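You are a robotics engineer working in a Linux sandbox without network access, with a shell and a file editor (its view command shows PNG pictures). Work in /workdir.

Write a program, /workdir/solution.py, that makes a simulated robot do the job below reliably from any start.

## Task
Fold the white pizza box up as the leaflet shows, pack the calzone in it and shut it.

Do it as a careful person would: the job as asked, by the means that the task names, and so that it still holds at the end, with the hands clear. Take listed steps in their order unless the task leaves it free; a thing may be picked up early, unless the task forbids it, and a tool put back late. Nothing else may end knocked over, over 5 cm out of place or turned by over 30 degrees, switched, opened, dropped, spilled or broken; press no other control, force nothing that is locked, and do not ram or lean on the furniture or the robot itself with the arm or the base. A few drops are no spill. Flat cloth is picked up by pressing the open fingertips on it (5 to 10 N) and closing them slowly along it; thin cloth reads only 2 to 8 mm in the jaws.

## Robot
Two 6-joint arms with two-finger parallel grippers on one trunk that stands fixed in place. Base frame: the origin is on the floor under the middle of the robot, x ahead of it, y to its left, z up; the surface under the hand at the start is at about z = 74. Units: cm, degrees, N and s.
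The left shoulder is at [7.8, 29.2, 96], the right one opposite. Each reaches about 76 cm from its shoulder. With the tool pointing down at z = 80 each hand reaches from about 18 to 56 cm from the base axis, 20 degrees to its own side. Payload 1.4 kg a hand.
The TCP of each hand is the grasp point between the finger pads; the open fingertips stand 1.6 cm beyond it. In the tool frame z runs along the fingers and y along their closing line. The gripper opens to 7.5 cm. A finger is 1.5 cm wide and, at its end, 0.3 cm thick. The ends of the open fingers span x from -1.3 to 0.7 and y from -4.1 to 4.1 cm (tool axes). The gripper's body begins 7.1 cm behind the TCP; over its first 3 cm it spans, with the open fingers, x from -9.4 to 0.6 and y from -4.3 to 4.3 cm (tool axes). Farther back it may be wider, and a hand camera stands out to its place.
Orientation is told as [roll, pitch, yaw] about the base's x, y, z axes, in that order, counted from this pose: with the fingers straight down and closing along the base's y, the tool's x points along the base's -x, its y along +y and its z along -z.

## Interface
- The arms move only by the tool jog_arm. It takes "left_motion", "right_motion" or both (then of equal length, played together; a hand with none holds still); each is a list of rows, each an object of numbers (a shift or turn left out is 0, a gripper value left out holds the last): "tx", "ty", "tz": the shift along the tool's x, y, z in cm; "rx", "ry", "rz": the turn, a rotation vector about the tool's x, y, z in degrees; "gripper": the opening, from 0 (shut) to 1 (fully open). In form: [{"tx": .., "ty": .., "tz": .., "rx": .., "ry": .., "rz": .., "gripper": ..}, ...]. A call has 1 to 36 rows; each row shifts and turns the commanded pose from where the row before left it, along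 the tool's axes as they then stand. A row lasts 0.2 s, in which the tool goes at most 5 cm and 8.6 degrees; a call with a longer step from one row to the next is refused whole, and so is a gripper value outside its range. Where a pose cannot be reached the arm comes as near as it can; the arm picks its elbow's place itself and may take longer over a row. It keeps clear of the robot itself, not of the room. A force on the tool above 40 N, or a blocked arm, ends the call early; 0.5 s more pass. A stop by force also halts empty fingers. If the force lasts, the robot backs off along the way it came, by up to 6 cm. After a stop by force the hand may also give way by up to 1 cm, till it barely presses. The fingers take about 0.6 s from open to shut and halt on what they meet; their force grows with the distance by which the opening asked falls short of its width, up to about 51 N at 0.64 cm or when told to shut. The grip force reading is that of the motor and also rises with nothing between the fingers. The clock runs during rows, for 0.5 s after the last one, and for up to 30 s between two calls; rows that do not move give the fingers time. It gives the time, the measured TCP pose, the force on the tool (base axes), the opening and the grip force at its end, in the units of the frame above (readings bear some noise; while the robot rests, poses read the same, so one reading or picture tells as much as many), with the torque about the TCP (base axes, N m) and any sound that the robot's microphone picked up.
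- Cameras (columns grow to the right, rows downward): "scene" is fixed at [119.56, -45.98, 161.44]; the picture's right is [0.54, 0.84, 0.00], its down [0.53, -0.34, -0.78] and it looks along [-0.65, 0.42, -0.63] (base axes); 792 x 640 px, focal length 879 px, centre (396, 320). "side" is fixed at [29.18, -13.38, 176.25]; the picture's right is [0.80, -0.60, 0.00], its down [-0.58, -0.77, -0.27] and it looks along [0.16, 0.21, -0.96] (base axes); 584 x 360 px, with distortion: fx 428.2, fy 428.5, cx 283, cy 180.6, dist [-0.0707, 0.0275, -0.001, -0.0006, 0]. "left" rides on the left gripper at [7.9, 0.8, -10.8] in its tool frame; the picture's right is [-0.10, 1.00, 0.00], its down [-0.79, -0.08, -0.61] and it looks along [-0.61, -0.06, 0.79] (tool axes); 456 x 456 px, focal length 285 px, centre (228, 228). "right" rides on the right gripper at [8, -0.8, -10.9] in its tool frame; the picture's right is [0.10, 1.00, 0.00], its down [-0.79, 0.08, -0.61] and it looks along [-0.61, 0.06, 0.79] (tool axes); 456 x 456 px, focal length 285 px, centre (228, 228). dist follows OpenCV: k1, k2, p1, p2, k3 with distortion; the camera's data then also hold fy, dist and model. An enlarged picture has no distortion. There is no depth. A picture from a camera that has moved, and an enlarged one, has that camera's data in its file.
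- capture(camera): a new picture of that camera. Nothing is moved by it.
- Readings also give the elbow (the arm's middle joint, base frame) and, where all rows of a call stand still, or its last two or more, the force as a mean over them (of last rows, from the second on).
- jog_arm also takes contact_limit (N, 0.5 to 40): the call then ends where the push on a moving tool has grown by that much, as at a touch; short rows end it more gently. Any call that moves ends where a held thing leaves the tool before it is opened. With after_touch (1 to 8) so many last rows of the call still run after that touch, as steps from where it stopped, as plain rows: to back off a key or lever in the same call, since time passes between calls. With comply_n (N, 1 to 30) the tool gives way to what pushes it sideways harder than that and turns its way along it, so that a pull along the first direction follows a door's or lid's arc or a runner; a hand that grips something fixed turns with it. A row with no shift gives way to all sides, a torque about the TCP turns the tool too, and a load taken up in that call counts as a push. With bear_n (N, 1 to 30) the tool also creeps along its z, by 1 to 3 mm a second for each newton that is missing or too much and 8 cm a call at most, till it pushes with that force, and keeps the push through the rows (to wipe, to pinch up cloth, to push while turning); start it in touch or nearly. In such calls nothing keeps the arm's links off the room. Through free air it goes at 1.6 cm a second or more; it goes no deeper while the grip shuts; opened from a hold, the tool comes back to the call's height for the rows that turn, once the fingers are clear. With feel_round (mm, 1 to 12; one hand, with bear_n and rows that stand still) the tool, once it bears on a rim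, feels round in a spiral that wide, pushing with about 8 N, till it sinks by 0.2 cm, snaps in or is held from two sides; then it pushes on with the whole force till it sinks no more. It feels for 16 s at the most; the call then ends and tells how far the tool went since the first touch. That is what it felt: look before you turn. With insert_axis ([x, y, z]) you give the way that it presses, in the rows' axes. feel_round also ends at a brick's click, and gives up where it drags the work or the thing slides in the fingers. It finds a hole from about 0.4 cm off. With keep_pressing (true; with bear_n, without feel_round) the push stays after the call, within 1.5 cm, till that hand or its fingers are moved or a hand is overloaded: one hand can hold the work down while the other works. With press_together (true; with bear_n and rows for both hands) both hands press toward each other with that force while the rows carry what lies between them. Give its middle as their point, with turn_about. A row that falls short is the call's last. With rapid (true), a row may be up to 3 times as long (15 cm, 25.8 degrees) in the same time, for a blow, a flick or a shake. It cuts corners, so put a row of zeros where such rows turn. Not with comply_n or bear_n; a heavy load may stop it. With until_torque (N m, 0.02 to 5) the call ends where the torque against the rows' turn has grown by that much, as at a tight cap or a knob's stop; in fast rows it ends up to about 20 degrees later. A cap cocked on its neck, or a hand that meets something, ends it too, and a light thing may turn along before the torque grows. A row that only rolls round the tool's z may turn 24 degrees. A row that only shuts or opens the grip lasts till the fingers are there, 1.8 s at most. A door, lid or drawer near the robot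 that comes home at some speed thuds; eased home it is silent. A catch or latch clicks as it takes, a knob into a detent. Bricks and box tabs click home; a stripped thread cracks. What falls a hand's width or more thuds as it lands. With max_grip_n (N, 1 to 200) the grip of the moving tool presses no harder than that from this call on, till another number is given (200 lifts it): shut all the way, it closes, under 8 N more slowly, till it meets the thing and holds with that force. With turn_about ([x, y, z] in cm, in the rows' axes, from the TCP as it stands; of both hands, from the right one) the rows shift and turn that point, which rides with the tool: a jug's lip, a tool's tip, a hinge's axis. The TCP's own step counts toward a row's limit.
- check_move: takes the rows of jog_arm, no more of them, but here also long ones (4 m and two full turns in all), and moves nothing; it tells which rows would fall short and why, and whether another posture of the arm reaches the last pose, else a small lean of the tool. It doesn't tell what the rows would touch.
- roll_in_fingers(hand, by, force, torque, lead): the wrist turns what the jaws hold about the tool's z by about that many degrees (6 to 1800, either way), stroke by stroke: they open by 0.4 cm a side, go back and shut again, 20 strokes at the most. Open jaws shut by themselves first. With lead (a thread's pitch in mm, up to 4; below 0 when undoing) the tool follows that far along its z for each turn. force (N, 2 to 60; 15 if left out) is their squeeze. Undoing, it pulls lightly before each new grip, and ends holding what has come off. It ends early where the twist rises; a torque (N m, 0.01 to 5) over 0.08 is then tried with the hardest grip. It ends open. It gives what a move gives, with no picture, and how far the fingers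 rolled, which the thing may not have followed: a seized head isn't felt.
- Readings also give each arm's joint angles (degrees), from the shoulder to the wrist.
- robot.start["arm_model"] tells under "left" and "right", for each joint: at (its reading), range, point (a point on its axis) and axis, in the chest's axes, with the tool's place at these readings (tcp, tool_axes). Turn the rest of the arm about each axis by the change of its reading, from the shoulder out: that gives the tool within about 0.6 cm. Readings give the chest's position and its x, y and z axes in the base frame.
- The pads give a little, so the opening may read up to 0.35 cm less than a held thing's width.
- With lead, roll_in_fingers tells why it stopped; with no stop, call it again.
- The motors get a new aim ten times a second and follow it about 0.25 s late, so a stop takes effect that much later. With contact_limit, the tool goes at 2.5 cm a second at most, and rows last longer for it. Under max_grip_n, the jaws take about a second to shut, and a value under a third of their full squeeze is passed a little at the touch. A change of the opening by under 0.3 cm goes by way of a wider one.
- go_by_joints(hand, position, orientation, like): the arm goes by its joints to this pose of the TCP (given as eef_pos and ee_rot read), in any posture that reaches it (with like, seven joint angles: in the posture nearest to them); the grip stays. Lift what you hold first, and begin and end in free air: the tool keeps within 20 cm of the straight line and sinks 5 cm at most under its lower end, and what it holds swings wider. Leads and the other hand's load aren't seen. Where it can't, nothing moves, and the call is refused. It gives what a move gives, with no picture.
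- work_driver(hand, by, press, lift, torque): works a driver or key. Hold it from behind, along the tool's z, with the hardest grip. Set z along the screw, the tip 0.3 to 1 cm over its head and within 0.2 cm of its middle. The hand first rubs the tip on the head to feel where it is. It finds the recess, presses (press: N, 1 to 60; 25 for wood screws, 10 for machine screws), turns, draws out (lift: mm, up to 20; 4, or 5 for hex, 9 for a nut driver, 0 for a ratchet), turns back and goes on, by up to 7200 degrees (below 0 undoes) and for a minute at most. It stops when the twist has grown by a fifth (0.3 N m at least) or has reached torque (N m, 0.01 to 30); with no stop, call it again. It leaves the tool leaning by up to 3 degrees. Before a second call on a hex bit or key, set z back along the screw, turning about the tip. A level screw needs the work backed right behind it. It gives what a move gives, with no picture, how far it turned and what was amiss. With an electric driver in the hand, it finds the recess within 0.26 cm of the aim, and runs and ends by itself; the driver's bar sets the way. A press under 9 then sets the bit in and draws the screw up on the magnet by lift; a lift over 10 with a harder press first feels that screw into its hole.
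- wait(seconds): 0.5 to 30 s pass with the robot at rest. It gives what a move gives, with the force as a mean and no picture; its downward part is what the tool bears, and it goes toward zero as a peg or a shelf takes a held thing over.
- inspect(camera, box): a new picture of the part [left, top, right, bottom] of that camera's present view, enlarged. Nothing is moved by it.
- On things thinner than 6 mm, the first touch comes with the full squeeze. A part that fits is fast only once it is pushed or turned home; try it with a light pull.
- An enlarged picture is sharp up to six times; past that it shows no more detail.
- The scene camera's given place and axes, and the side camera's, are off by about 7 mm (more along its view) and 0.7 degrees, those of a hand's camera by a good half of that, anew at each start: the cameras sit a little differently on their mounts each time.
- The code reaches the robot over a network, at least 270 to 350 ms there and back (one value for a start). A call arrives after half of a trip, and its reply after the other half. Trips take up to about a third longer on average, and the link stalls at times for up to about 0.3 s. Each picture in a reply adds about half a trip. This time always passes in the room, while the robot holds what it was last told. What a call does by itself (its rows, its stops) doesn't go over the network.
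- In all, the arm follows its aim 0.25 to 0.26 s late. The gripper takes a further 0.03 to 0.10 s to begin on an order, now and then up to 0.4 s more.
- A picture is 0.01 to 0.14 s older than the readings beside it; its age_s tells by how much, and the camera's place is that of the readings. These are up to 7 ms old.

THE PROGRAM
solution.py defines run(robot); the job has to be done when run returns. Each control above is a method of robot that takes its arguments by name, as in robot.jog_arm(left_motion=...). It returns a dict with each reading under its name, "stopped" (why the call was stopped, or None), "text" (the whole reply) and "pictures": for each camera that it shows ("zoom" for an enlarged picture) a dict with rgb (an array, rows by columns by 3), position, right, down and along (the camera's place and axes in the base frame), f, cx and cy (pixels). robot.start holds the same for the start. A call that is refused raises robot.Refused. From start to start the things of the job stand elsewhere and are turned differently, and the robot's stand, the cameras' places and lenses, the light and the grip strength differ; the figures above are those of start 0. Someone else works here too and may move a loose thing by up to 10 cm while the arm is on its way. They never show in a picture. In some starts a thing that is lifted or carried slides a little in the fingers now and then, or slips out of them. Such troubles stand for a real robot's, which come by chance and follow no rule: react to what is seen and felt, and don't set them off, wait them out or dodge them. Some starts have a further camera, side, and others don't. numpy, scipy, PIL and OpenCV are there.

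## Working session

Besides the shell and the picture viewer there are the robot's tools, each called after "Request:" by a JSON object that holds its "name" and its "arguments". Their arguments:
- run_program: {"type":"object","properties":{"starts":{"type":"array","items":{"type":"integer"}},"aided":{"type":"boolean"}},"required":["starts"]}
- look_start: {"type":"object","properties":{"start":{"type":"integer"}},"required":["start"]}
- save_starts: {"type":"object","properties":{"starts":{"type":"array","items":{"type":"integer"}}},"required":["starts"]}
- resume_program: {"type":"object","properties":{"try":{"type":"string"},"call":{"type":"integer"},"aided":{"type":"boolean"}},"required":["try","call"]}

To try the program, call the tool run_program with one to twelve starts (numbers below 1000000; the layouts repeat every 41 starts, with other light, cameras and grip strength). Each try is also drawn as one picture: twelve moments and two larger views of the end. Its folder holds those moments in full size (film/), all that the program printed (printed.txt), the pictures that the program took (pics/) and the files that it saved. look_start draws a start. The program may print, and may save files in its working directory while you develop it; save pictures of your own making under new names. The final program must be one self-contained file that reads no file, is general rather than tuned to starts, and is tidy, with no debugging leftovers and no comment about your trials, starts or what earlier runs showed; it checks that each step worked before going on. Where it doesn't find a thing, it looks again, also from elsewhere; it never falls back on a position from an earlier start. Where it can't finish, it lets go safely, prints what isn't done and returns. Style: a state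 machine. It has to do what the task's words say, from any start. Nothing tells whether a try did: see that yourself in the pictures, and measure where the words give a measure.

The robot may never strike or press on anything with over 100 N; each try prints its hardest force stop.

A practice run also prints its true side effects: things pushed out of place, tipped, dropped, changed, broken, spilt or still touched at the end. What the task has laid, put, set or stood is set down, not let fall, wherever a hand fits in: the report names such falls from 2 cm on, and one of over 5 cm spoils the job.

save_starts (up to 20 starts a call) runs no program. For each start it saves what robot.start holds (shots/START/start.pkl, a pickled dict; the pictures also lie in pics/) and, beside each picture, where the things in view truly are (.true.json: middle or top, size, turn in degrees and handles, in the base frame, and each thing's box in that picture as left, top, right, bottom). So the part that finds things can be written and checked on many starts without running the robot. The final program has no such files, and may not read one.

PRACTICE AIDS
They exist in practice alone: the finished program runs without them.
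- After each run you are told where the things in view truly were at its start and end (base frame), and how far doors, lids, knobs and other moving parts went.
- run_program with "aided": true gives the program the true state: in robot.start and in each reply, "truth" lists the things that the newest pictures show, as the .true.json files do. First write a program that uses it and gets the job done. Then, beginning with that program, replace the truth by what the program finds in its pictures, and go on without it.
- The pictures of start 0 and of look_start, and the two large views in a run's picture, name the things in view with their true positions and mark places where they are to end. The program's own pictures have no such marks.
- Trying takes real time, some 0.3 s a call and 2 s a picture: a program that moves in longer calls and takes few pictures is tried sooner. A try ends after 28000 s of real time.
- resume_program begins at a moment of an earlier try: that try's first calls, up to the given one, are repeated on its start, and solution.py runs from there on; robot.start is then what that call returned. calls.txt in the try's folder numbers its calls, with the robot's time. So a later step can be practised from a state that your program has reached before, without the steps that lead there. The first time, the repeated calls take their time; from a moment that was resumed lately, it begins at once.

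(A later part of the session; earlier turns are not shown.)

```bash
cd /workdir; cat src/f_work.py src/j_work.py
```

```text
# ---------------------------------------------------------------- working with one hand while the other holds

PIN_FORCE = 16.0
SLIDE_FORCE = 9.0
HOVER = 8.5
EASY = 5.5
PARKING = np.array([(swing, -22, 100, 70, 90, 0) for swing in (0, 20, 40, 60, 80)], float)
# The box before a stroke, the ways to do it, the ways to hold the card down meanwhile, the panels that the
# fingers may touch, the room that those sweep, and the points under which the table has to be.
Stroke = namedtuple('Stroke', 'box ways pins touched swept borne near', defaults=[()])


def pin_ways(spots, costs):
    """Shut fingers come down on one of some spots of the card and press on it."""
    axes = attitudes((0, 20, 40), 8, 6)
    tips = spots[:, None] + Z * bulge(axes, -Z)[:, None]
    tips = tips[:, :, None] + Z * np.array([HOVER, 3, 0, 0])[:, None]
    cost = np.asarray(costs)[:, None] + (lean_of(axes) / 35) ** 2
    return Ways(tips.reshape(-1, 4, 3), np.tile(axes, (len(spots), 1, 1))[:, None], np.zeros(4),
                -Z * np.array([0, 0, 0, PIN_FORCE])[:, None], cost.ravel())


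def carry_ways(road, name):
    """The jaws take a standing wall, set it upright and draw the box along a road by it."""
    heights = np.r_[HOVER - 2.5, 0, 0, [0.4] * (len(road) - 1), 0, 0, HOVER - 2.5][:, None]
    gaps = np.r_[4, 4, [0] * (len(road) + 1), 3, 3]
    places, tilts, flips = np.array(list(itertools.product((0, -3.5, 3.5), range(-40, 41, 10), (1, -1)))).T[..., None]
    stops = [box.folded({name: 89 if box.latched else 92}) for box in road[:1] * 2 + road + road[-1:] * 3]
    axes, shifts = (np.array(part) for part in zip(*(box.frame(name) for box in stops)))
    hinge, out = PANELS[name].hinge, PANELS[name].out
    along = np.cross(out, Z)
    tips = shifts + apply(axes, (hinge + out * 2.6 + along * places)[:, None]) + Z * heights
    axes = axes @ tool(along * sin(tilts) - out * cos(tilts), Z * flips)[:, None]
    return Ways(tips, axes, gaps, np.zeros((len(stops), 3)), ((places / 5) ** 2 + (tilts / 35) ** 2)[:, 0])


class Bench:
    """Both arms at work on the box, among the things that are to stay as they are."""

    def __init__(self, hands):
        self.hands, self.arms = hands, hands.arms
        self.box = self.leaflet = self.board = self.edge = self.pin = None
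        self.whim, self.random = 0.0, np.random.default_rng(0)

    @property
    def things(self):
        return leaflet_blocks(self.leaflet) + board_blocks(self.board)

    def travel(self, hand, end, gap, grip=FULL_GRIP, polite=True):
        """Take a free hand to a posture; the other makes way if it has to and can."""
        hands, arm, other = self.hands, self.arms[hand], OTHER[hand]

        def find(margin):
            return route(arm, hands.joints(hand), end, gap, self.things, self.box.blocks(), hands.shells(other), margin)

        stops = find(3.0)
        if stops is None and polite and not (self.pin and self.pin.hand == other):
            self.park(other, arm.shells(np.linspace(hands.joints(hand), end, 6), gap), False)
            stops = find(3.0)
        stops = stops or find(1.5) or find(0.3)
        if stops is None:
            raise Trouble(f'no clear way for the {hand} arm')
        path, last = [], hands.joints(hand)
        for stop in stops:
            count = int(np.abs(stop - last).max() / 3) + 2
            path += [Pose(*arm.pose(q), gap, NO_FORCE) for q in np.linspace(last, stop, count)[1:]]
            last = stop
        hands.settle(hand)
        hands.move(hand, thinned(path), 4.5, max_grip_n=grip)
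        hands.settle(hand)

    def park(self, hand, shells, polite=True):
        """Draw an arm up and back, well clear of these shells of the other."""
        if self.pin and self.pin.hand == hand:
            self.unpin()
        arm, gap = self.arms[hand], self.hands.goal[hand].gap
        places = PARKING * [1 if hand == 'left' else -1, 1, 1, 1, 1, 1]
        room = np.minimum(arm_gap(arm.shells(places, gap)[:, None], shells).min(1) - 6,
                          clearance(arm.balls(places, gap), self.things, self.box.blocks()))
        place = places[np.argmax(np.minimum(room, 3) - np.abs(places[:, 0]) / 60)]
        if np.abs(self.hands.joints(hand) - place).max() > 8:
            self.travel(hand, place, gap, polite=polite)

    def approach(self, plan):
        self.travel(plan.hand, plan.q[0], plan.path[0].gap)

    def on_table(self, points):
        """How far points lie inside the table's near edge."""
        return points @ self.edge[0] - self.edge[1]

    def roads(self):
        return Roads(self.box, self.leaflet, self.board, self.on_table)

    def choose(self, stroke):
        """The cost of a stroke, the best plan for it, and that for the hand that holds the card down."""
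        best, card = (np.inf, None, None), stroke.box.blocks(stroke.touched)
        borne = self.on_table(stroke.borne).min(-1) > 1
        if not borne.any():
            return best
        whims = self.whim * self.random.random(len(stroke.ways.cost))
        ways = stroke.ways._replace(cost=np.where(borne, stroke.ways.cost + whims, np.inf))
        if stroke.pins:
            tipping = (self.on_table(stroke.pins.tips[:, -1]) < 2) & (stroke.pins.forces[-1, 2] < 0)
            holds = stroke.pins._replace(cost=np.where(tipping, np.inf, stroke.pins.cost))
        for hand in HANDS:
            works = feasible(self.arms[hand], ways, self.things, card, stroke.swept, 30)
            if works and works[0].cost < best[0]:
                choice = (works[0].cost, works[0], None)
                if stroke.pins:
                    pins = feasible(self.arms[OTHER[hand]], holds, self.things, stroke.near or stroke.box.blocks(), most=600)
                    moments = np.arange(len(stroke.pins.gaps) - len(stroke.ways.gaps), len(stroke.pins.gaps))
                    choice = best_pair(works, pins, np.maximum(moments, 3))
                best = min(best, choice, key=lambda choice: choice[0])
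        return best

    def better_place(self, rate):
        """The best place for the box, by rate(box, limit) and the effort to take it there; None if it may stay."""
        best, goal = rate(self.box, np.inf), None
        if best < EASY:
            return None
        roads = self.roads()
        efforts = roads.efforts + self.whim * self.random.random(len(roads.efforts)) + np.maximum(-roads.room, 0) * 2 + 1
        tried = np.where(roads.efforts > 0, roads.apart(self.box), 0)
        for spacing in (0.75, 0.4):
            for k in np.argsort(efforts):
                if efforts[k] + 1 >= best:
                    break
                if tried[k] >= spacing:
                    tried = np.minimum(tried, roads.apart(roads.box(k)))
                    cost = rate(roads.box(k), best - efforts[k]) + efforts[k]
                    if cost < best:
                        best, goal = cost, roads.box(k)
            if np.isfinite(best):
                return goal
        raise Trouble('there is no place for the box where the arms reach it')

    def rate(self, strokes, box, limit):
        """The cost of the hardest of these strokes on a box, as far as it is under the limit."""
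        worst = 0
        for stroke in strokes:
            worst = max(worst, self.choose(stroke(box))[0])
            if worst >= limit:
                break
        return worst

    def carry_plans(self, road):
        """A plan for one hand to draw the box along a road by a standing wall."""
        plans = []
        for name in ('left side', 'right side', 'front wall'):
            if abs(self.box.angles[name] - 90) < 24:
                ways = carry_ways(road, name)
                ways = ways._replace(cost=ways.cost + self.whim * self.random.random(len(ways.cost)))
                plans += [plan for hand in HANDS for plan in feasible(self.arms[hand], ways, self.things, [])
                          if clears(plan, road[:1] * 2 + road[-1:] * 2, [name, 'wall top', 'inner wall'])]
        return sorted(plans, key=lambda plan: plan.cost)[:1]

    def make_way(self, plan):
        """Park the other arm if it is near the path of this plan."""
        if arm_gap(plan.shells, self.hands.shells(OTHER[plan.hand])).min() < 7:
            self.park(OTHER[plan.hand], plan.shells)

    def slide_plans(self, road):
        """Plans for both hands to press on the card, well apart, and take it along a road."""
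        stops = road[:1] * 3 + road + road[-1:] * 2
        heights = np.r_[HOVER, 3, [0] * (len(road) + 2), HOVER]
        forces = -Z * SLIDE_FORCE * np.r_[0, 0, 0, [1] * len(road), 0, 0][:, None]
        axes = attitudes((0, 20, 40), 8, 6)
        spots = np.array(list(itertools.product((-4.5, 0, 4.5), (-5, 0, 5))) + [
            (u, v) for v, name in ((-12, 'front wall'), (12, 'back wall')) for u in (-4, 4)
            if abs(self.box.angles[name]) < 4])
        tracks = np.stack([box.at(*spots.T, CARD) for box in stops], 1)
        tracks = tracks[self.on_table(tracks).min(1) > 2]
        tips = (tracks + Z * heights[:, None])[:, None] + Z * bulge(axes, -Z)[:, None, None]
        ways = Ways(tips.reshape(-1, len(stops), 3), np.tile(axes, (len(tracks), 1, 1))[:, None], np.zeros(len(stops)),
                    forces, np.tile((lean_of(axes) / 35) ** 2, len(tracks)))
        plans = [[plan for plan in feasible(self.arms[hand], ways, self.things, [], most=150) if clears(plan, stops)]
                 for hand in HANDS]
        if not all(plans):
            return None
        for plan in plans[0] + plans[1]:
            forces = [pose.force for pose in with_drag(plan.path[3:-2])]
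            plan.cost += 0.4 * max(np.abs(plan.arm.strain(plan.q[4:-2], forces)).max() - 5, 0) ** 2
        left, right = (np.array([plan.balls[2, 0] for plan in side]) for side in plans)
        apart = np.linalg.norm(left[:, None] - right, axis=-1)
        cost, *pair = best_pair(*plans, np.arange(len(stops)), np.where(apart > 9, np.maximum(4 - apart / 4, 0) ** 2, np.inf))
        return pair if np.isfinite(cost) else None

    def unpin(self):
        if self.pin:
            pin, self.pin = self.pin, None
            if arm_gap(pin.shells, self.hands.shells(OTHER[pin.hand])).min() < ARM_ROOM:
                self.pin = pin
                self.park(OTHER[pin.hand], pin.shells)
                self.pin = None
            self.hands.play({pin.hand: pin.path[2::-1]})
            self.hands.settle(pin.hand)


def clears(plan, stops, touched=()):
    """Whether an arm that moves with the box from stop to stop is clear of its other panels, at both ends."""
    return all((block_gap(plan.balls[k], stops[k].blocks(touched)) - RADII).min() > 0.2 for k in (1, -2))


def with_drag(path):
    """A path for sliding, with the force that the table's friction takes."""
    return [pose._replace(force=pose.force + unit(pose.tip - last.tip) * 0.5 * SLIDE_FORCE)
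            for last, pose in zip(path, path[1:])]


def thinned(path):
    """Every pose of a dense path that a row at full speed would end on."""
    kept = [path[0]]
    for pose, after in zip(path[1:], path[2:]):
        if Hands.rows_for(kept[-1], after, 4.5) > 1:
            kept.append(pose)
    return kept + path[-1:]


# ---------------------------------------------------------------- looking and doing

LOOKOUTS = np.array([(swing, -22, 100, 85, 90, 0) for swing in (0, -40, -20, 20)], float)
# The line of sight, in a hand camera's axes, to the part of its picture that the fingers leave free.
FREE_SIGHT = unit([0, -0.36, 1])


def mirrored(q, hand):
    return q * [1 if hand == 'left' else -1, 1, 1, 1, 1, 1]


def shut_jaws(pose, gap=0.0):
    return pose._replace(gap=gap)


class Worker(Bench):
    """The bench with eyes: it finds things, and aims each stroke by what it sees just before."""

    def __init__(self, robot):
        super().__init__(Hands(robot))
        self.eyes = Eyes(self.hands)
        self.contents, self.handled = [], []

    def lookout(self, posture):
        """Both arms go to a posture that is high and near their shoulders; gives their pictures from there."""
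        paths = {hand: [Pose(*arm.pose(q), JAWS, NO_FORCE) for q in np.linspace(self.hands.joints(hand), mirrored(posture, hand), 9)[1:]]
                 for hand, arm in self.arms.items()}
        trouble = self.hands.play(paths, 4.5)
        if trouble:
            raise Trouble(f'the arms were stopped: {trouble}')
        for hand in HANDS:
            self.hands.settle(hand)
        return [self.eyes.take(hand) for hand in HANDS]

    def outlooks(self, hand, targets, distances, most=40):
        """Plans for a hand to have one of the targets in the free part of its camera's picture."""
        axes = attitudes((0, 20, 40), 8, 12)
        position, camera = self.eyes.mounted(hand, np.zeros(3), axes)
        tips = np.array([target - position - camera @ FREE_SIGHT * distance for target in targets for distance in distances])
        axes = np.tile(axes, (len(tips), 1, 1))
        tips = tips.reshape(-1, 3)
        high = tips[:, 2] > TABLE + HOVER
        ways = Ways(tips[high, None], axes[high, None], np.zeros(1), np.zeros((1, 3)), self.random.random(high.sum()))
        room = [block._replace(half=block.half + 2) for block in self.things + self.box.blocks()]
        return feasible(self.arms[hand], ways, room, [], most=most)

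    def in_sight(self, plan, points):
        """Which of these points the camera has in the free part of its picture at a plan's start."""
        position, axes = self.eyes.mounted(plan.hand, *plan.path[0][:2])
        local = (points - position) @ axes
        x, y = (local[:, :2] / np.maximum(local[:, 2:], 0.01)).T
        return (np.abs(x) < 0.76) & (y > -0.76) & (y < np.minimum(np.abs(x) - 0.25, 0.3))

    def view_from_elsewhere(self, box, names, views):
        """A hand's picture of some panels, from another side than these views."""
        target = np.concatenate([box.outline(name) for name in names]).mean(0)
        sides = unit(np.array([view.position for view in views if view.camera in HANDS] + [target - Z]) - target)

        def merit(plan):
            position = self.eyes.mounted(plan.hand, *plan.path[0][:2])[0]
            edges = edges_of(box, position, NAMES if 'base' in names else names)
            return (np.sqrt(edges.weights @ self.in_sight(plan, edges.points)) * min(1 - (sides @ unit(position - target)).max(), 0.15)
                    / (1 + np.abs(plan.q[0] - self.hands.joints(plan.hand)).max() / 200))

        plans = [plan for hand in HANDS for plan in self.outlooks(hand, [target], (22, 30), 25)]
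        if not plans:
            raise Trouble('no hand can look at the box')
        plan = max(plans, key=merit)
        self.approach(plan)
        return self.eyes.take(plan.hand, self.screens)

    @property
    def screens(self):
        """What may stand between a camera and the box."""
        return leaflet_blocks(self.leaflet) + self.contents

    def fixed_views(self, box, margin):
        points = box.rim()
        return [self.eyes.take(camera, self.screens, points + unit(points - box.middle) * margin) for camera in self.eyes.fixed]

    def look(self, expected, loose=()):
        """Find the box, which should be as expected but for its loose creases; look from elsewhere until that is sure."""
        self.unpin()
        self.box, self.handled = expected, loose
        views = [self.eyes.take(hand, self.screens) for hand in HANDS] + self.fixed_views(expected, 3)
        fit = self.eyes.locate(views, expected, loose)
        if 'base' in fit.unsure:
            views = views[:2] + self.fixed_views(expected, 14)
            fit = self.eyes.search(views, expected, loose)
        for _ in range(3):
            if not fit.unsure:
                break
            if 'base' not in fit.unsure:
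                self.box = fit.box
            views.append(self.view_from_elsewhere(self.box, fit.unsure, views))
            fit = self.eyes.search(views, expected, loose) if 'base' in fit.unsure else self.eyes.locate(views, expected, loose, fit.box)
        if 'base' in fit.unsure:
            raise Trouble('the box is not to be seen')
        self.box, self.handled = fit.box, []

    def aim(self, plan, ways):
        """With a hand at a plan's start, see that the box is still there; gives the plan's path for the box as it is."""
        def changed(fit):
            change = np.abs(numbers_of(fit.box) - numbers_of(self.box))
            return 'base' in fit.unsure or change.max() > 15 or np.linalg.norm(change[:2]) > 1.5

        views = [self.eyes.take(plan.hand, self.screens)]
        fit = self.eyes.locate(views, self.box, shift=0.4)
        if fit.unsure or changed(fit):
            views += [self.eyes.take(OTHER[plan.hand], self.screens)] + self.fixed_views(self.box, 3)
            fit = self.eyes.locate(views, self.box, shift=0.4)
        if changed(fit):
            raise Trouble('the box is not as it was')
        self.box = fit.box
        view, first = views[0], plan.path[1]
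        astray = view.slack[3:] + np.cross(np.radians(view.slack[:3]), first.tip - view.pivot)
        return nearest_path(ways(self.box), first, -astray)

    def arrange(self, rate):
        """Take the box, if need be, to a place for which rate(box, limit) is low."""
        for _ in range(3):
            goal = self.better_place(rate)
            if not goal:
                return
            for _ in range(5):
                if self.move_box(self.roads().to(goal)):
                    break
            if rate(self.box, np.inf) < EASY + 2:
                return

    def move_box(self, road):
        """Take the box along a road as far as one hold allows. Tells whether that was all the way."""
        for count in sorted({min(len(road), count) for count in (20, 16, 13, 10, 8, 6, 5, 4, 3, 2)} - {1}, reverse=True):
            plans = self.carry_plans(road[:count]) or self.slide_plans(road[:count])
            if plans and max(plan.cost for plan in plans) < 3 + 18 / count:
                (self.slide if len(plans) > 1 else self.carry)(plans)
                self.look(road[count - 1])
                return count == len(road)
        if len(road) > 1:
            raise Trouble('the arms cannot move the box from there')
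        return True

    def carry(self, plans):
        plan, = plans
        self.make_way(plan)
        self.approach(plan)
        self.hold_wall(plan.hand, self.aim(plan, self.carried(plan)))

    def hold_wall(self, hand, path):
        """Grip a standing wall, take it along a path and let go of it."""
        self.hands.move(hand, path[1:2], 2)
        self.hands.move(hand, path[2:3] * 5 + path[3:-2], 1.5, max_grip_n=30)
        self.hands.move(hand, path[-2:-1] * 4 + path[-1:], 2)
        self.hands.settle(hand)

    def carried(self, plan):
        """A plan's ways as they are for a box that lies a little differently."""
        middle = self.box.middle
        return lambda box: plan.ways._replace(tips=plan.ways.tips + box.middle - middle)

    def slide(self, plans):
        hands = self.hands
        self.make_way(plans[0])
        for plan in plans:
            self.approach(plan)
        self.aim(plans[0], self.carried(plans[0]))
        for part, pace in ((slice(1, 2), 3), (slice(2, 4), 1.5), (None, 0), (slice(-2, None), 3)):
            if part is None:
                hands.track({plan.hand: with_drag(plan.path[3:-2]) for plan in plans}, free=Z)
            elif hands.play({plan.hand: plan.path[part] for plan in plans}, pace):
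                raise Trouble('sliding the box was stopped')
            if pace == 3:
                for hand in HANDS:
                    hands.settle(hand)

    def begin(self, stroke, *later):
        """Get ready for stroke(box): the box within reach for it and later ones, one hand holding it if need be.

        Gives the other hand, which is then at the stroke's start, its path, and the path of the one that holds.
        """
        hands, held = self.hands, None
        self.arrange(partial(self.rate, (stroke, *later)))
        _, work, pin = self.choose(stroke(self.box))
        if work is None:
            raise Trouble('the arms do not reach there')
        self.make_way(pin or work)
        if pin:
            self.approach(pin)
            pin.path = held = self.aim(pin, lambda box: stroke(box).pins)
            hands.move(pin.hand, held[1:2])
            hands.settle(pin.hand)
            self.pin = pin
            hands.move(pin.hand, held[2:4], 1.5)
        self.approach(work)
        path = self.aim(work, lambda box: stroke(box).ways)
        touched = stroke(self.box).touched
        self.handled = ['front wall'] if 'front wall' in touched else ['back wall'] if 'lid' in touched else touched
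        return work.hand, path, held

    def come_down(self, hand, path):
        self.hands.move(hand, path[1:2])
        self.hands.settle(hand)

    def break_crease(self, name):
        """Pinch a flat panel's edge up."""
        hands = self.hands
        hand, path, _ = self.begin(partial(pinch, name=name))
        self.come_down(hand, path)
        hands.move(hand, [path[2], path[3], path[3]], 1.0)
        hands.move(hand, [shut_jaws(pose) for pose in path[3:4] * 5 + path[4:8]], 1.5, max_grip_n=14)
        hands.move(hand, [path[7]._replace(force=path[7].force * 0.3)] * 5 + path[8:], 2.5, max_grip_n=FULL_GRIP)
        hands.settle(hand)
        self.look(self.box.folded({name: 22}), [name])

    def sweep(self, stroke, name, hold, rest):
        """Fold a panel well past where it is to rest, hold it there, and let it spring back."""
        hands = self.hands
        hand, path, _ = self.begin(stroke)
        self.come_down(hand, path)
        hands.move(hand, path[2:5], 1.0)
        hands.track({hand: path[5:]})
        hands.wait(hold)
        back = [pose._replace(force=NO_FORCE, tip=pose.tip - unit(pose.force) * 0.3) for pose in path[:6:-1]]
        hands.move(hand, back + path[:1], 1.8)
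        hands.settle(hand)
        self.look(self.box.folded({name: rest}), carried_by(name))

    def let_go(self):
        """Take both hands out of whatever they are in, and up."""
        for hand in sorted(HANDS, key=lambda hand: bool(self.pin and self.pin.hand == hand)):
            gap = self.hands.opening(hand)
            self.hands.settle(hand, gap + 1.5 if gap > 0.15 else 0)
            here = self.hands.goal[hand]
            rise = TABLE + HOVER + 1.5 - here.tip[2]
            if rise > 2:
                out = here._replace(tip=here.tip - here.axes[:, 2] * min(rise, 3))
                self.hands.play({hand: [here] * 4 + [out, out._replace(tip=np.r_[out.tip[:2], here.tip[2] + rise])]}, 2, max_grip_n=FULL_GRIP)
                self.hands.settle(hand)
        self.pin = None


def nearest_path(ways, pose, shift):
    """Of some ways, the one whose second pose is nearest to this, shifted."""
    axes = np.broadcast_to(ways.axes, ways.tips.shape + (3,))
    k = np.argmin(np.linalg.norm(ways.tips[:, 1] - pose.tip, axis=-1) + 10 * np.linalg.norm(axes[:, 1] - pose.axes, axis=(1, 2)))
    return [Pose(*pose) for pose in zip(ways.tips[k] + shift, axes[k], ways.gaps, ways.forces)]
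```

```bash
cd /workdir; cat src/c_box.py src/e_plan.py; cat dev.py ed.py
```

```text
# ---------------------------------------------------------------- the box

CARD = 0.3
SIDES = {'left': -1, 'right': 1}
ENDS = {'front': -1, 'back': 1}
# A panel hangs on its parent at a point, reaches out from it in a direction and has an outline. All are
# given in the flat blank: from the middle of the base, u to the right and v toward the lid.
Panel = namedtuple('Panel', 'parent hinge out outline')
Block = namedtuple('Block', 'middle axes half')


def blank_panels():
    def whole(half):
        return half + [(-u, v) for u, v in reversed(half)]

    panels = {
        'base': Panel(None, (0, 0), (0, -1), whole([(8.65, -9.15), (8.65, 9.15)])),
        'front wall': Panel('base', (0, -9.15), (0, -1), whole([(8.82, -14.46), (8.82, -9.15)])),
        'wall top': Panel('front wall', (0, -14.46), (0, -1), whole([(8.42, -15.12), (8.42, -14.46)])),
        'inner wall': Panel('wall top', (0, -15.12), (0, -1), whole(
            [(3.0, -20.37), (3.25, -20.7), (6.3, -20.7), (6.55, -20.37), (8.13, -20.37), (8.42, -15.12)])),
        'back wall': Panel('base', (0, 9.15), (0, 1), whole([(8.7, 9.15), (8.7, 14.46)])),
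        'lid': Panel('back wall', (0, 14.46), (0, 1), whole([(8.33, 14.46), (8.33, 31.79)])),
        'lid flap': Panel('lid', (0, 31.79), (0, 1), whole([(7.7, 31.85), (6.56, 36.25)]))}
    wing = [(8.2, 15.0), (9.03, 15.15), (10.07, 15.83), (11.03, 16.94), (11.9, 18.4), (12.74, 19.95), (12.74, 29.4),
            (8.2, 31.2)]
    ear = [(9.05, 8.82), (13.83, 8.82), (13.83, 12.8), (12.85, 14.8), (9.05, 14.8)]
    for side, s in SIDES.items():
        panels[f'{side} side'] = Panel('base', (8.65 * s, 0), (s, 0),
                                       [(8.65 * s, -8.9), (13.98 * s, -8.9), (13.98 * s, 8.9), (8.65 * s, 8.9)][::s])
        panels[f'{side} lid wing'] = Panel('lid', (8.2 * s, 24.5), (s, 0), [(u * s, v) for u, v in wing][::s])
        for end, e in ENDS.items():
            panels[f'{side} {end} ear'] = Panel(f'{side} side', (8.65 * s, 8.82 * e), (0, e),
                                                [(u * s, v * e) for u, v in ear][::s * e])
    return {name: Panel(p.parent, np.r_[p.hinge, 0.0], np.r_[p.out, 0.0], np.array([(u, v, 0) for u, v in p.outline]))
            for name, p in panels.items()}


PANELS = blank_panels()


def width(name):
    """How far a panel reaches from its crease."""
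    panel = PANELS[name]
    return ((panel.outline - panel.hinge) @ panel.out).max()


def carried_by(name):
    """A panel and all that hang on it."""
    return [name] + [other for child, p in PANELS.items() if p.parent == name for other in carried_by(child)]


FRONT = carried_by('front wall')
LATCHED = {'front wall': 90, 'wall top': 80, 'inner wall': 100, 'left side': 90, 'right side': 90,
           'left front ear': 90, 'right front ear': 90}


class Box:
    """Where the box lies, and by how many degrees each crease is folded."""

    def __init__(self, middle, yaw, angles=None):
        self.middle, self.yaw = np.array([middle[0], middle[1], TABLE]), float(yaw)
        self.angles = {**dict.fromkeys(PANELS, 0.0), **(angles or {})}
        self.axes = turn(Z, yaw)
        self.u, self.v = self.axes[:, 0], self.axes[:, 1]
        self.frames = {'base': (self.axes, self.middle + Z * CARD / 2)}

    def folded(self, angles):
        return Box(self.middle, self.yaw, {**self.angles, **angles})

    @property
    def slope(self):
        """The lid's angle from lying flat: 180 when it is shut."""
        return self.angles['back wall'] + self.angles['lid']

    @property
    def bend(self):
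        """The inner wall's angle from the front wall: 180 when it is rolled in."""
        return self.angles['wall top'] + self.angles['inner wall']

    @property
    def latched(self):
        return self.angles['front wall'] > 82 and self.bend > 165

    @property
    def settled(self):
        """The creases that other panels hold as they are."""
        ears = ['left front ear', 'right front ear'] * (self.angles['front wall'] > 35)
        return ears + (FRONT + ['left side', 'right side']) * self.latched

    def rim(self):
        """Points all along the panels' edges."""
        outlines = [self.outline(name) for name in PANELS]
        return np.concatenate([np.linspace(a, b, int(np.linalg.norm(b - a) / 2) + 1, endpoint=False)
                               for outline in outlines for a, b in zip(outline, np.roll(outline, 1, 0))])

    def at(self, u, v, height=0.0):
        return self.middle + apply(self.axes, np.stack(np.broadcast_arrays(u, v, height), -1))

    def frame(self, name):
        """The turn and the shift that take a panel's middle plane from the flat blank to the room."""
        if name not in self.frames:
            panel = PANELS[name]
            axes, shift = self.frame(panel.parent)
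            fold = turn((panel.out[1], -panel.out[0], 0), self.angles[name])
            self.frames[name] = axes @ fold, shift + axes @ (panel.hinge - fold @ panel.hinge)
        return self.frames[name]

    def crease(self, name):
        """A point on a panel's crease, the way it points when flat, and the way it folds."""
        axes, shift = self.frame(PANELS[name].parent)
        return shift + axes @ PANELS[name].hinge, axes @ PANELS[name].out, axes[:, 2]

    def outline(self, name):
        axes, shift = self.frame(name)
        return shift + PANELS[name].outline @ axes.T

    def blocks(self, without=()):
        """The panels that stand off the table, as things to keep clear of."""
        blocks = []
        for name, panel in PANELS.items():
            if name not in without and self.outline(name)[:, 2].max() > TABLE + 1.8:
                axes, shift = self.frame(name)
                low, high = panel.outline.min(0), panel.outline.max(0)
                blocks.append(Block(shift + axes @ (low + high) / 2, axes, (high - low + Z * CARD) / 2))
        return blocks


def front_folded(box, wall, bend):
    """The box with its front wall at one angle, and the inner wall bent from that by another."""
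    top = np.interp(bend, (0, 60, 120, 180), (0, 8, 35, 80))
    return box.folded({'front wall': wall, 'wall top': top, 'inner wall': bend - top})


# ---------------------------------------------------------------- planning

BEAM = Block(np.array([2.3, 0, 82.0]), np.eye(3), np.array([14.3, 43, 3.0]))
MAST = Block(np.array([-1.0, 0, 110.0]), np.eye(3), np.array([5, 5, 25.0]))
COLUMN = 8.5
ARM_ROOM = 1.5
ON_HAND = FINGER_BALLS + len(PALM)
# Ways to do one stroke: tips[way, moment], axes[way, moment], gaps[moment], forces[moment] and cost[way].
Ways = namedtuple('Ways', 'tips axes gaps forces cost')
ASIDE = np.r_[level(np.arange(0, 360, 45)), [Z]]
BULKY = FINGER_BALLS + np.array([4, 5, 8, 9, 10, 11, 13])


class Plan:
    """One of the ways, as one arm would take it."""

    def __init__(self, cost, arm, ways, q, balls):
        self.cost, self.arm, self.hand, self.ways, self.q, self.balls = cost, arm, arm.name, ways, q, balls

    @cached_property
    def path(self):
        return [Pose(*pose) for pose in zip(*self.arm.pose(self.q), self.ways.gaps, self.ways.forces)]

    @cached_property
    def shells(self):
        return self.arm.shells(self.q, self.ways.gaps, self.ways.forces)


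def block_gap(points, blocks):
    """The distance of each point from the nearest block."""
    gap = np.full(points.shape[:-1], 99.0)
    for block in blocks:
        beyond = np.abs((points - block.middle) @ block.axes) - block.half
        gap = np.minimum(gap, np.linalg.norm(np.maximum(beyond, 0), axis=-1) + np.minimum(beyond.max(-1), 0))
    return gap


def trunk_gap(balls):
    return (block_gap(balls, [BEAM, MAST]) - RADII - 1.0)[..., :-2].min(-1)


def clearance(balls, things, card, swept=()):
    """By how much an arm has more room than it needs: from the robot, the table, other things and the card.

    The fingers alone may come near the swept card.
    """
    room = np.minimum(block_gap(balls, card), block_gap(balls, things) - 1.0) - RADII
    room = np.minimum(room, trunk_gap(balls)[..., None])
    body = np.minimum(block_gap(balls, swept), balls[..., 2] - TABLE) - RADII - 0.4
    own = np.linalg.norm(balls[..., :ON_HAND, None, :] - balls[..., None, -7:, :], axis=-1) - RADII[:ON_HAND, None]
    return np.minimum(np.minimum(room.min(-1), body[..., FINGER_BALLS:].min(-1)), own.min((-1, -2)) - 5.5)


def clear_of(ways, cards, spare=0.3):
    """Those of the ways on which the hand stays clear of the card, which is given as blocks for each moment."""
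    axes = np.broadcast_to(ways.axes, ways.tips.shape + (3,))
    balls = hand_balls(ways.tips, axes, ways.gaps)
    room = np.min([(block_gap(balls[:, k], card) - RADII[:ON_HAND]).min(-1) for k, card in enumerate(cards)], 0)
    good = room > spare
    return ways._replace(tips=ways.tips[good], axes=axes[good], cost=(ways.cost + np.maximum(1.3 - room, 0) ** 2)[good])


def leaning(toward, degrees):
    """The fingers' direction when their tips lean from straight down toward a level direction."""
    degrees = np.asarray(degrees, float)[..., None]
    return -Z * cos(degrees) + toward * sin(degrees)


def attitudes(leans, bearings=12, rolls=12):
    """Tool axes that lean by these angles to all sides, rolled all the way round."""
    pointing = [leaning(level(b), lean) for lean in leans for b in np.arange(0, 360, 360 / bearings if lean else 360)]
    return tool(np.array(pointing)[:, None], level(np.arange(0, 360, 360 / rolls))).reshape(-1, 3, 3)


def lean_of(axes):
    return np.degrees(np.arccos(np.clip(-axes[..., 2, 2], -1, 1)))


def bulge(axes, direction):
    """How far the end of the shut fingers stands out from its middle in a direction."""
    x, y, _ = np.moveaxis(np.abs(apply(inverse(axes), direction)), -1, 0)
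    return 0.75 * x + 0.3 * y


def overhang(axes, direction):
    """By how many degrees the flank of the shut fingers that faces this way draws back from their tip."""
    edges = unit([(0, 0.25, -1), (0, -0.25, -1), (-0.84, 0.25, -1), (-0.84, -0.25, -1)])
    return -np.degrees(np.arcsin((apply(inverse(axes), direction) @ edges.T).max(-1)))


def feasible(arm, ways, things, card, swept=(), most=40):
    """The best ways that one arm can take, as plans."""
    q, room = arm.solve(ways.tips, np.broadcast_to(ways.axes, ways.tips.shape + (3,)))
    room = np.where(np.abs(np.diff(q, axis=1)).max((1, 2), initial=0) < 60, room.min(1), -1)
    cost = ways.cost + 0.02 * np.maximum(14 - room, 0) ** 2
    good = np.flatnonzero((room > 3) & np.isfinite(cost))
    good = good[np.argsort(cost[good])][:max(400, most)]
    balls = arm.balls(q[good], ways.gaps)
    clear = clearance(balls, things, card, swept).min(1, initial=9)
    told = arm.balls(arm.told(q[good][clear > 0], ways.forces), ways.gaps)
    clear[clear > 0] = np.minimum(clear[clear > 0], trunk_gap(told).min(1, initial=9) - 0.5)
    hardest = np.linalg.norm(ways.forces, axis=-1).argmax()
    strain = np.abs(arm.strain(q[good, hardest], ways.forces[hardest])).max(-1)
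    cost = cost[good] + 0.4 * np.maximum(1.5 - clear, 0) ** 2 + 0.4 * np.maximum(strain - MOST_STRAIN + 2, 0) ** 2
    return [Plan(cost[k], arm, ways, q[good[k]], balls[k]) for k in np.argsort(cost) if clear[k] > 0][:most]


def crowding(gaps):
    """The cost of two arms coming this near."""
    return np.where(gaps > ARM_ROOM, 0.25 * np.maximum(4.5 - gaps, 0) ** 2, np.inf)


def best_pair(these, those, moments, extra=0.0):
    """The best two plans, one from each list, that keep the arms apart; the second's moments match the first's."""
    best = (np.inf, None, None)
    if not these or not those:
        return best
    a, b = (np.array([plan.balls[:, None, BULKY] for plan in plans]) for plans in (these, those))
    costs = np.add.outer([plan.cost for plan in these], [plan.cost for plan in those]) + extra
    rough = np.min([arm_gap(a[:, None, k], b[:, moments[k]], RADII[BULKY])
                    for k in np.linspace(0, len(moments) - 1, 5).round().astype(int)], 0)
    least = costs + crowding(rough)
    for i, j in zip(*np.unravel_index(np.argsort(least, None)[:150], least.shape)):
        if least[i, j] + 0.3 >= best[0]:
            break
        cost = costs[i, j] + crowding(arm_gap(these[i].shells, those[j].shells[moments]).min())
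        if cost < best[0]:
            best = (cost, these[i], those[j])
    return best


def route(arm, begin, end, gap, things, card, other, margin):
    """Joint angles that lead from one posture to another with this much room to spare, or None."""
    def legs(a, b):
        return a[..., None, :] + (b - a)[..., None, :] * np.linspace(0, 1, 14)[:, None]

    def room(q):
        shells = arm.shells(q, gap)
        balls = shells[..., 0, :, :]
        return np.min([clearance(balls, things, card), trunk_gap(shells[..., 1, :, :]), arm.outreach(q),
                       arm_gap(shells, other) - ARM_ROOM, balls[..., :FINGER_BALLS, 2].min(-1) - TABLE - 1], 0)

    def free(a, b):
        a, b = np.broadcast_arrays(a, b)
        q = legs(a, b)
        tips = arm.pose(q)[0]
        need = margin
        for place, spare in zip(places, spares):
            need = np.minimum(need, spare - 0.3 + margin / 10 * np.linalg.norm(tips - place, axis=-1))
        return (room(q) >= need).all(-1)

    (places, attitude), spares = arm.pose(np.array([begin, end])), room(np.array([begin, end]))
    if spares[1] < -1:
        return None
    if free(begin, end):
        return [end]
    random = np.random.default_rng(0)
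    for spread in (12, 25, 45):
        stops = begin + (end - begin) * random.uniform(-0.1, 1.1, (160, 1)) + random.normal(0, spread, (160, 6))
        stops = np.clip(stops - [0, spread / 2, 0, 0, 0, 0], *(arm.limits + [8, -8]).T)
        stops[:, 2] = np.maximum(stops[:, 2], 25)
        near, inside = arm.solve(places[:, None] + (ASIDE + Z) * spread / 4, attitude[:, None])
        stops = np.r_[stops, near[inside > 4]]
        stops = stops[room(stops) > 3]
        stops = stops[np.argsort(np.linalg.norm(stops - begin, axis=1) + np.linalg.norm(stops - end, axis=1))][:100]
        out, home = free(begin, stops), free(stops, end)
        if (out & home).any():
            return [stops[out & home][0], end]
        for first in stops[out][:10]:
            onward = stops[home][:12][free(first, stops[home][:12])]
            if len(onward):
                return [first, onward[0], end]
    return None


def leaflet_blocks(place):
    """The leaflet's leaning sheet and the prop behind it."""
    axes, foot = turn(Z, place[2]), np.r_[place[:2], TABLE]
    return [Block(foot + axes @ [0, -2.5, 13.2], axes @ turn(X, -27), np.array([21, 0.4, 14.9])),
            Block(foot + axes @ [0, 4.8, 8], axes, np.array([21, 4.9, 8]))]


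def board_blocks(place):
    """The serving board, and the calzone however it lies on it."""
    axes, foot = turn(Z, place[2]), np.r_[place[:2], TABLE]
    return [Block(foot, axes, np.array([10, 6, 1.2])), Block(foot, axes, np.array([6, 5, 4.2]))]


def floor_gap(points, block):
    """The distance of points from a block's footprint."""
    return block_gap(points, [block._replace(half=block.half * [1, 1, 0] + Z * 99)])


class Roads:
    """The places (x, y, yaw) that the box can be slid to, the effort that each takes, and the ways there.

    The room at a place is what the box has beyond a comfortable margin; it may fall short of that by TIGHT.
    """
    STEP = np.array([2, 2, 4])
    EFFORT = np.array([0.1, 0.1, 0.04])
    TIGHT = 2.4

    def __init__(self, box, leaflet, board, on_table):
        start, self.angles = numbers_of(box)[:3], box.angles
        first = np.r_[(start[:2] - (18, -30)) // 2, 0].astype(int)
        places = start + (np.moveaxis(np.indices((26, 37, 90)), 0, -1) - first) * self.STEP
        floor = np.moveaxis(np.mgrid[-30:120, -80:90, TABLE:TABLE + 1], 0, -1)[:, :, 0]
        stand = Block(np.r_[leaflet[:2], TABLE], turn(Z, leaflet[2]), np.array([21, 9.5, 0]))
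        plank, calzone = (floor_gap(floor, block) for block in board_blocks(board))
        middling = np.min([floor_gap(floor, stand) - 2, calzone - 2, 2 * (np.hypot(*floor.T[:2]).T - COLUMN - 2)], 0)
        rooms = np.float32([np.minimum(middling, plank - 1.6), middling,
                            np.minimum(middling, 2 * (floor_gap(floor, BEAM) - 1.5))])
        rim = (box.rim() - box.middle) @ inverse(turn(Z, places[0, 0, :, 2] - box.yaw))
        x, y = (np.int16(np.round(np.float32(places[..., k, None] - floor[0, 0, k]) + np.float32(rim[..., k]))) for k in (0, 1))
        middles = places * [1, 1, 0]
        room = np.min([rooms[np.digitize(rim[..., 2], (1.7, 3.5)), x, y].min(-1), on_table(middles) - 5,
                       on_table(middles + level(places[..., 2] + 90) * 7) - 7], 0)
        free = room > min(room[tuple(first)] - 0.2, -self.TIGHT)
        self.places, self.room = places[free], room[free]
        numbers = np.where(free, np.cumsum(free).reshape(free.shape) - 1, -1)
        padded, links = np.pad(numbers, ((1, 1), (1, 1), (0, 0)), constant_values=-1), []
        for step in itertools.product((-1, 0, 1), repeat=3):
            ends = np.roll(padded, step, (0, 1, 2))[1:-1, 1:-1][free]
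            effort = np.linalg.norm(step * self.STEP * self.EFFORT) * (1 + np.maximum(0.5 - self.room, 0) ** 2)
            links.append(np.c_[effort, ends, numbers[free]][ends >= 0])
        effort, *ends = np.concatenate(links).T
        graph = coo_matrix((effort, np.int32(ends)), shape=[free.sum()] * 2)
        self.efforts, self.before = dijkstra(graph, indices=numbers[tuple(first)], return_predecessors=True)

    def box(self, k):
        return Box(self.places[k], wrap(self.places[k, 2]), self.angles)

    def apart(self, box):
        """How far each place is from that of a box, as the effort of a straight move."""
        return np.linalg.norm(wrap(self.places - numbers_of(box)[:3]) * self.EFFORT, axis=1)

    def to(self, goal):
        """The box at each stop on the way to the place nearest to a goal."""
        k, road = np.argmin(self.apart(goal) + 99 * np.isinf(self.efforts)), []
        while k >= 0:
            road, k = [self.box(k)] + road, self.before[k]
        return road
import os
os.environ['OMP_NUM_THREADS']=os.environ['OPENBLAS_NUM_THREADS']='1'
import builtins, pickle, time, traceback, glob
from core import *
import core
cv2.setNumThreads(1)
np.set_printoptions(suppress=True,precision=2,linewidth=200)
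def print(*a):
    with open('log.txt','a') as f: builtins.print(*a,file=f)
core.print=print
def short(k): return ''.join(w[0] for w in k.split())
def vec(v,n=1): return '('+' '.join(f'{x:.{n}f}' for x in v)+')'
class Spy:
    def __init__(s,robot): s.r=robot; s.start=robot.start; s.Refused=robot.Refused; s.truth={}; s.n=0; s.pics=0; s.take(robot.start)
    def take(s,r):
        for t in r.get('truth') or []: s.truth[t['name'].replace('white pizza box ','').replace('white pizza ','')]=t
    def __getattr__(s,k):
        if k.startswith('__'): raise AttributeError(k)
        def f(**a):
            r=getattr(s.r,k)(**a); s.n+=1; s.take(r); s.pics+=len(r.get('pictures') or {})
            extra=[l[:200] for l in r['text'].split('\n') if l and not l.startswith(('time','left_','right_','chest','stops so far')) and 'joints allow' not in l]
            if extra and k in('jog_arm','wait'): print('  !!',s.n,extra)
            return r
        return f
class Stop(Exception): pass
class Dev(Job):
    FIX=False; STOP=None; LIMIT=3400; TROUBLES=99; SHARE=9
    def __init__(s,robot,start=None):
        s.spy=Spy(robot)
        if start: s.spy.start=start
        else: pickle.dump({k:({c:{**p,'rgb':np.zeros(p['rgb'].shape[:2]+(0,),np.uint8)} for c,p in v.items()} if k=='pictures' else v) for k,v in robot.start.items()},open('start.pkl','wb'))
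        super().__init__(s.spy); s.gauge=np.zeros(3); s.taken=[]; s.t0=time.process_time(); s.shown={}; s.count=Counter()
        view_of=s.eyes.view_of
        def noted(camera,picture,blocks):
            v=view_of(camera,picture,blocks); s.taken.append(dict(camera=camera,pic=s.spy.pics,reply={k:x for k,x in s.hands.reply.items() if k.endswith(('angles','width'))},blocks=blocks)); return v
        s.eyes.view_of=noted
        for name in STATES: setattr(s,name,s.wrapped(name,getattr(s,name)))
    KEEP=('box','leaflet','board','edge','strokes','contents','gauge','interrupted')
    def wrapped(s,name,f):
        def g():
            if name!='recover' and s.edge is not None:
                s.dump('state',dict(call=s.spy.n,state=name,errors=s.eyes.errors,aim=s.hands.aim,goal=s.hands.goal,**{k:getattr(s,k) for k in s.KEEP}))
            s.count[name]+=1
            if name==s.STOP or s.hands.reply['time']>s.LIMIT or s.count['recover']>s.TROUBLES or s.count[name]>STATES[name][1]*s.SHARE+1: raise Stop
            if (name,s.spy.n)!=getattr(s,'last',None): print(f"#{s.spy.n} t{s.hands.reply['time']:.0f} cpu{time.process_time()-s.t0:.0f} {name.upper()}")
            r=f()
            if name in('survey','calibrate') and s.box is not None:
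                t=s.true(); print('  ',r,'box',vec(numbers_of(s.box)[:3]),'leaf',s.leaflet,'board',s.board,'edge',s.edge and (round(bearing(s.edge[0])),round(s.edge[1],1)))
                s.dump('views',dict(kind=name,taken=s.taken,true=t and numbers_of(t))); s.taken=[]
                if t and name=='calibrate':
                    s.gauge=numbers_of(s.box)[:3]-numbers_of(t)[:3]; print('   gauge',s.gauge)
                if name=='calibrate':
                    for c,e in s.eyes.errors.items(): print('   ',c,vec(e))
            return r
        return g
    def dump(s,file,x):
        with open(file+'.pkl','ab') as f: pickle.dump(x,f)
    def true(s):
        t=s.spy.truth
        if 'box' not in t: return None
        b=t['box']; yaw=b['yaw']
        if 'front wall' in t and 'back wall' in t and abs(b['tilt'])<3:
            y=bearing(np.array(t['back wall']['pivot'])-t['front wall']['pivot'])-90
            if abs(wrap(y-yaw))<1: yaw=y
        return Box(b['centre'],yaw,{k:v['now'] for k,v in t.items() if 'now' in v})
    def report(s,kind,expected,loose,extra=''):
        t=s.true(); n=len(s.taken)
        s.dump('views',dict(kind=kind,call=s.spy.n,taken=s.taken,expected=numbers_of(expected),loose=loose,got=numbers_of(s.box),true=t and numbers_of(t),gauge=s.gauge,errors=s.eyes.errors)); s.taken=[]
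        A=(t or s.box).angles; line=f'   {kind} {n}v'; bad=False
        if t:
            d=numbers_of(s.box)-numbers_of(t); d[:3]-=s.gauge; d[2]=wrap(d[2]); e=dict(zip(NAMES[1:],d[3:])); e['inner wall']+=e.pop('wall top')
            bad=np.abs(d[:2]).max()>1 or abs(d[2])>3 or max(map(abs,e.values()))>10
            line+=f' err{vec(d[:3])}'*bool(np.abs(d[:2]).max()>.25 or abs(d[2])>.8)+''.join(f' E{short(k)}{v:+.0f}' for k,v in e.items() if abs(v)>3.5)+' BAD'*bool(bad)+f" tilt{s.spy.truth['box']['tilt']}"*(s.spy.truth['box']['tilt']>1)
        if kind=='look':
            line+=f' box{vec(numbers_of(s.box)[:3])} '+' '.join(f'{short(k)}={v:.0f}' for k,v in A.items() if abs(v-s.shown.get(k,0))>2.5 or k in loose); s.shown={k:v if abs(v-s.shown.get(k,0))>2.5 or k in loose else s.shown.get(k,0) for k,v in A.items()}
        print(line+extra)
        if bad and s.FIX: s.box=box_from(numbers_of(t)+np.r_[s.gauge,np.zeros(14)])
    def look(s,expected,loose=()):
        try: super().look(expected,loose)
        finally: s.report('look',expected,loose)
    def aim(s,plan,ways):
        was=s.box; path=None
        try: path=super().aim(plan,ways); return path
        finally: s.report('aim',was,(),f' {plan.hand[0]} c{plan.cost:.1f} z{vec(plan.path[1].axes[:,2]@was.axes)}'+(f' d{vec(path[1].tip-plan.path[1].tip)}' if path else ''))
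    def better_place(s,rate):
        t=time.process_time(); r=super().better_place(rate)
        if r: print(f"   goal {vec(numbers_of(r)[:3])} {time.process_time()-t:.0f}s")
        return r
    def carry(s,p): print('   carry'); super().carry(p)
    def slide(s,p): print('   slide'); super().slide(p)
    def see_calzone(s,views,near,span):
        c=super().see_calzone(views,near,span); t=s.spy.truth.get('calzone')
        s.dump('views',dict(kind='calzone',call=s.spy.n,taken=s.taken,near=near,span=span,true=t,errors=s.eyes.errors)); s.taken=[]
        print('   calzone',c and vec(np.r_[c.foot,c.yaw]),t and (t['centre'],t['yaw'])); return c
    def go(s,state='survey'):
        try: s.run(state)
        except Stop: print('STOPPED')
        except Exception: print(traceback.format_exc())
        print(f"END t{s.hands.reply['time']:.0f} cpu{time.process_time()-s.t0:.0f} calls {s.spy.n} pics {s.spy.pics}")
def records(file):
    with open(file,'rb') as f:
        while True:
            try: yield pickle.load(f)
            except EOFError: return
def resumed(robot,folder,call,cls=Dev):
    folder=glob.glob(f'/workdir/runs/{folder}*')[0]; st=pickle.load(open(folder+'/start.pkl','rb')); pickle.dump(st,open('start.pkl','wb'))
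    r=[r for r in records(folder+'/state.pkl') if r['call']==call][0]
    s=cls(robot,st); s.spy.n=call; s.hands.note(robot.start if 'left_joint angles' in robot.start else s.spy.wait(seconds=.5))
    for k in s.KEEP: setattr(s,k,r[k])
    s.eyes.errors=r['errors']; s.eyes.relax([]); s.hands.aim=r['aim']; s.hands.goal=r['goal']
    return s,r['state']
def traced(s,states,quiet=()):
    """Write the hands' places, and the true angles, after each move of a stroke."""
    hands=s.hands; play=hands.play; s.on=False
    def g(paths,*a,**k):
        r=play(paths,*a,**k); names=[f.name for f in traceback.extract_stack()]
        if 'travel' in names or 'lookout' in names or 'unpin' in names: return r
        state=[n for n in names if n in STATES or n in('break_crease','slide','carry','sweep')][-1]
        seen=state in states
        if seen and (state!='break_crease' or k.get('max_grip_n')==14 or a==(1.0,)): s.spy.capture(camera='scene' if state!='break_crease' else list(paths)[0])
        t=s.true() or s.box; loc=lambda x:vec((x-s.box.middle)@s.box.axes)
        line=f"{s.spy.n} {state}"
        for h in paths:
            p=paths[h][-1]; line+=f" {h[0]} goal{loc(p.tip)} lag{vec((p.tip-hands.pose(h)[0])@s.box.axes)} rot{vec(to_vector(p.axes@hands.pose(h)[1].T)@s.box.axes,0)} f{vec(hands.goal[h].force@s.box.axes,0)} w{hands.opening(h):.2f}"
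        if seen:
            line+=' |'+''.join(f' {short(k)}{v:.0f}' for k,v in t.angles.items() if abs(v-s.traced.get(k,0))>1.5); s.traced.update({k:v for k,v in t.angles.items() if abs(v-s.traced.get(k,0))>1.5})
            line+=f" b{vec(np.r_[((t.middle+np.r_[s.gauge[:2],0]-s.box.middle)@s.box.axes)[:2],wrap(t.yaw+s.gauge[2]-s.box.yaw)])}"+f" tilt{s.spy.truth['box']['tilt']}"*(s.spy.truth['box']['tilt']>0.5)
            c=s.spy.truth.get('calzone')
            if state=='pack' and c: line+=f" cz{c['centre']} {c['yaw']} tip{vec(hands.pose(list(paths)[0])[0])}"
        with open('trace.txt','a') as f: builtins.print(line,r or '',file=f)
        return r
    s.traced={}; hands.play=g
def sub(file,old,new,count=1):
    file=file if '/' in file else 'src/'+file.replace('.py','')+'.py'
    s=open(file).read(); assert old in s,(file,old[:60]); open(file,'w').write(s.replace(old,new,count))
def cut(file,a,b,new):
    file=file if '/' in file else 'src/'+file.replace('.py','')+'.py'
    s=open(file).read(); i=s.index(a); j=s.index(b,i) if b else len(s); open(file,'w').write(s[:i]+new+s[j:])
```

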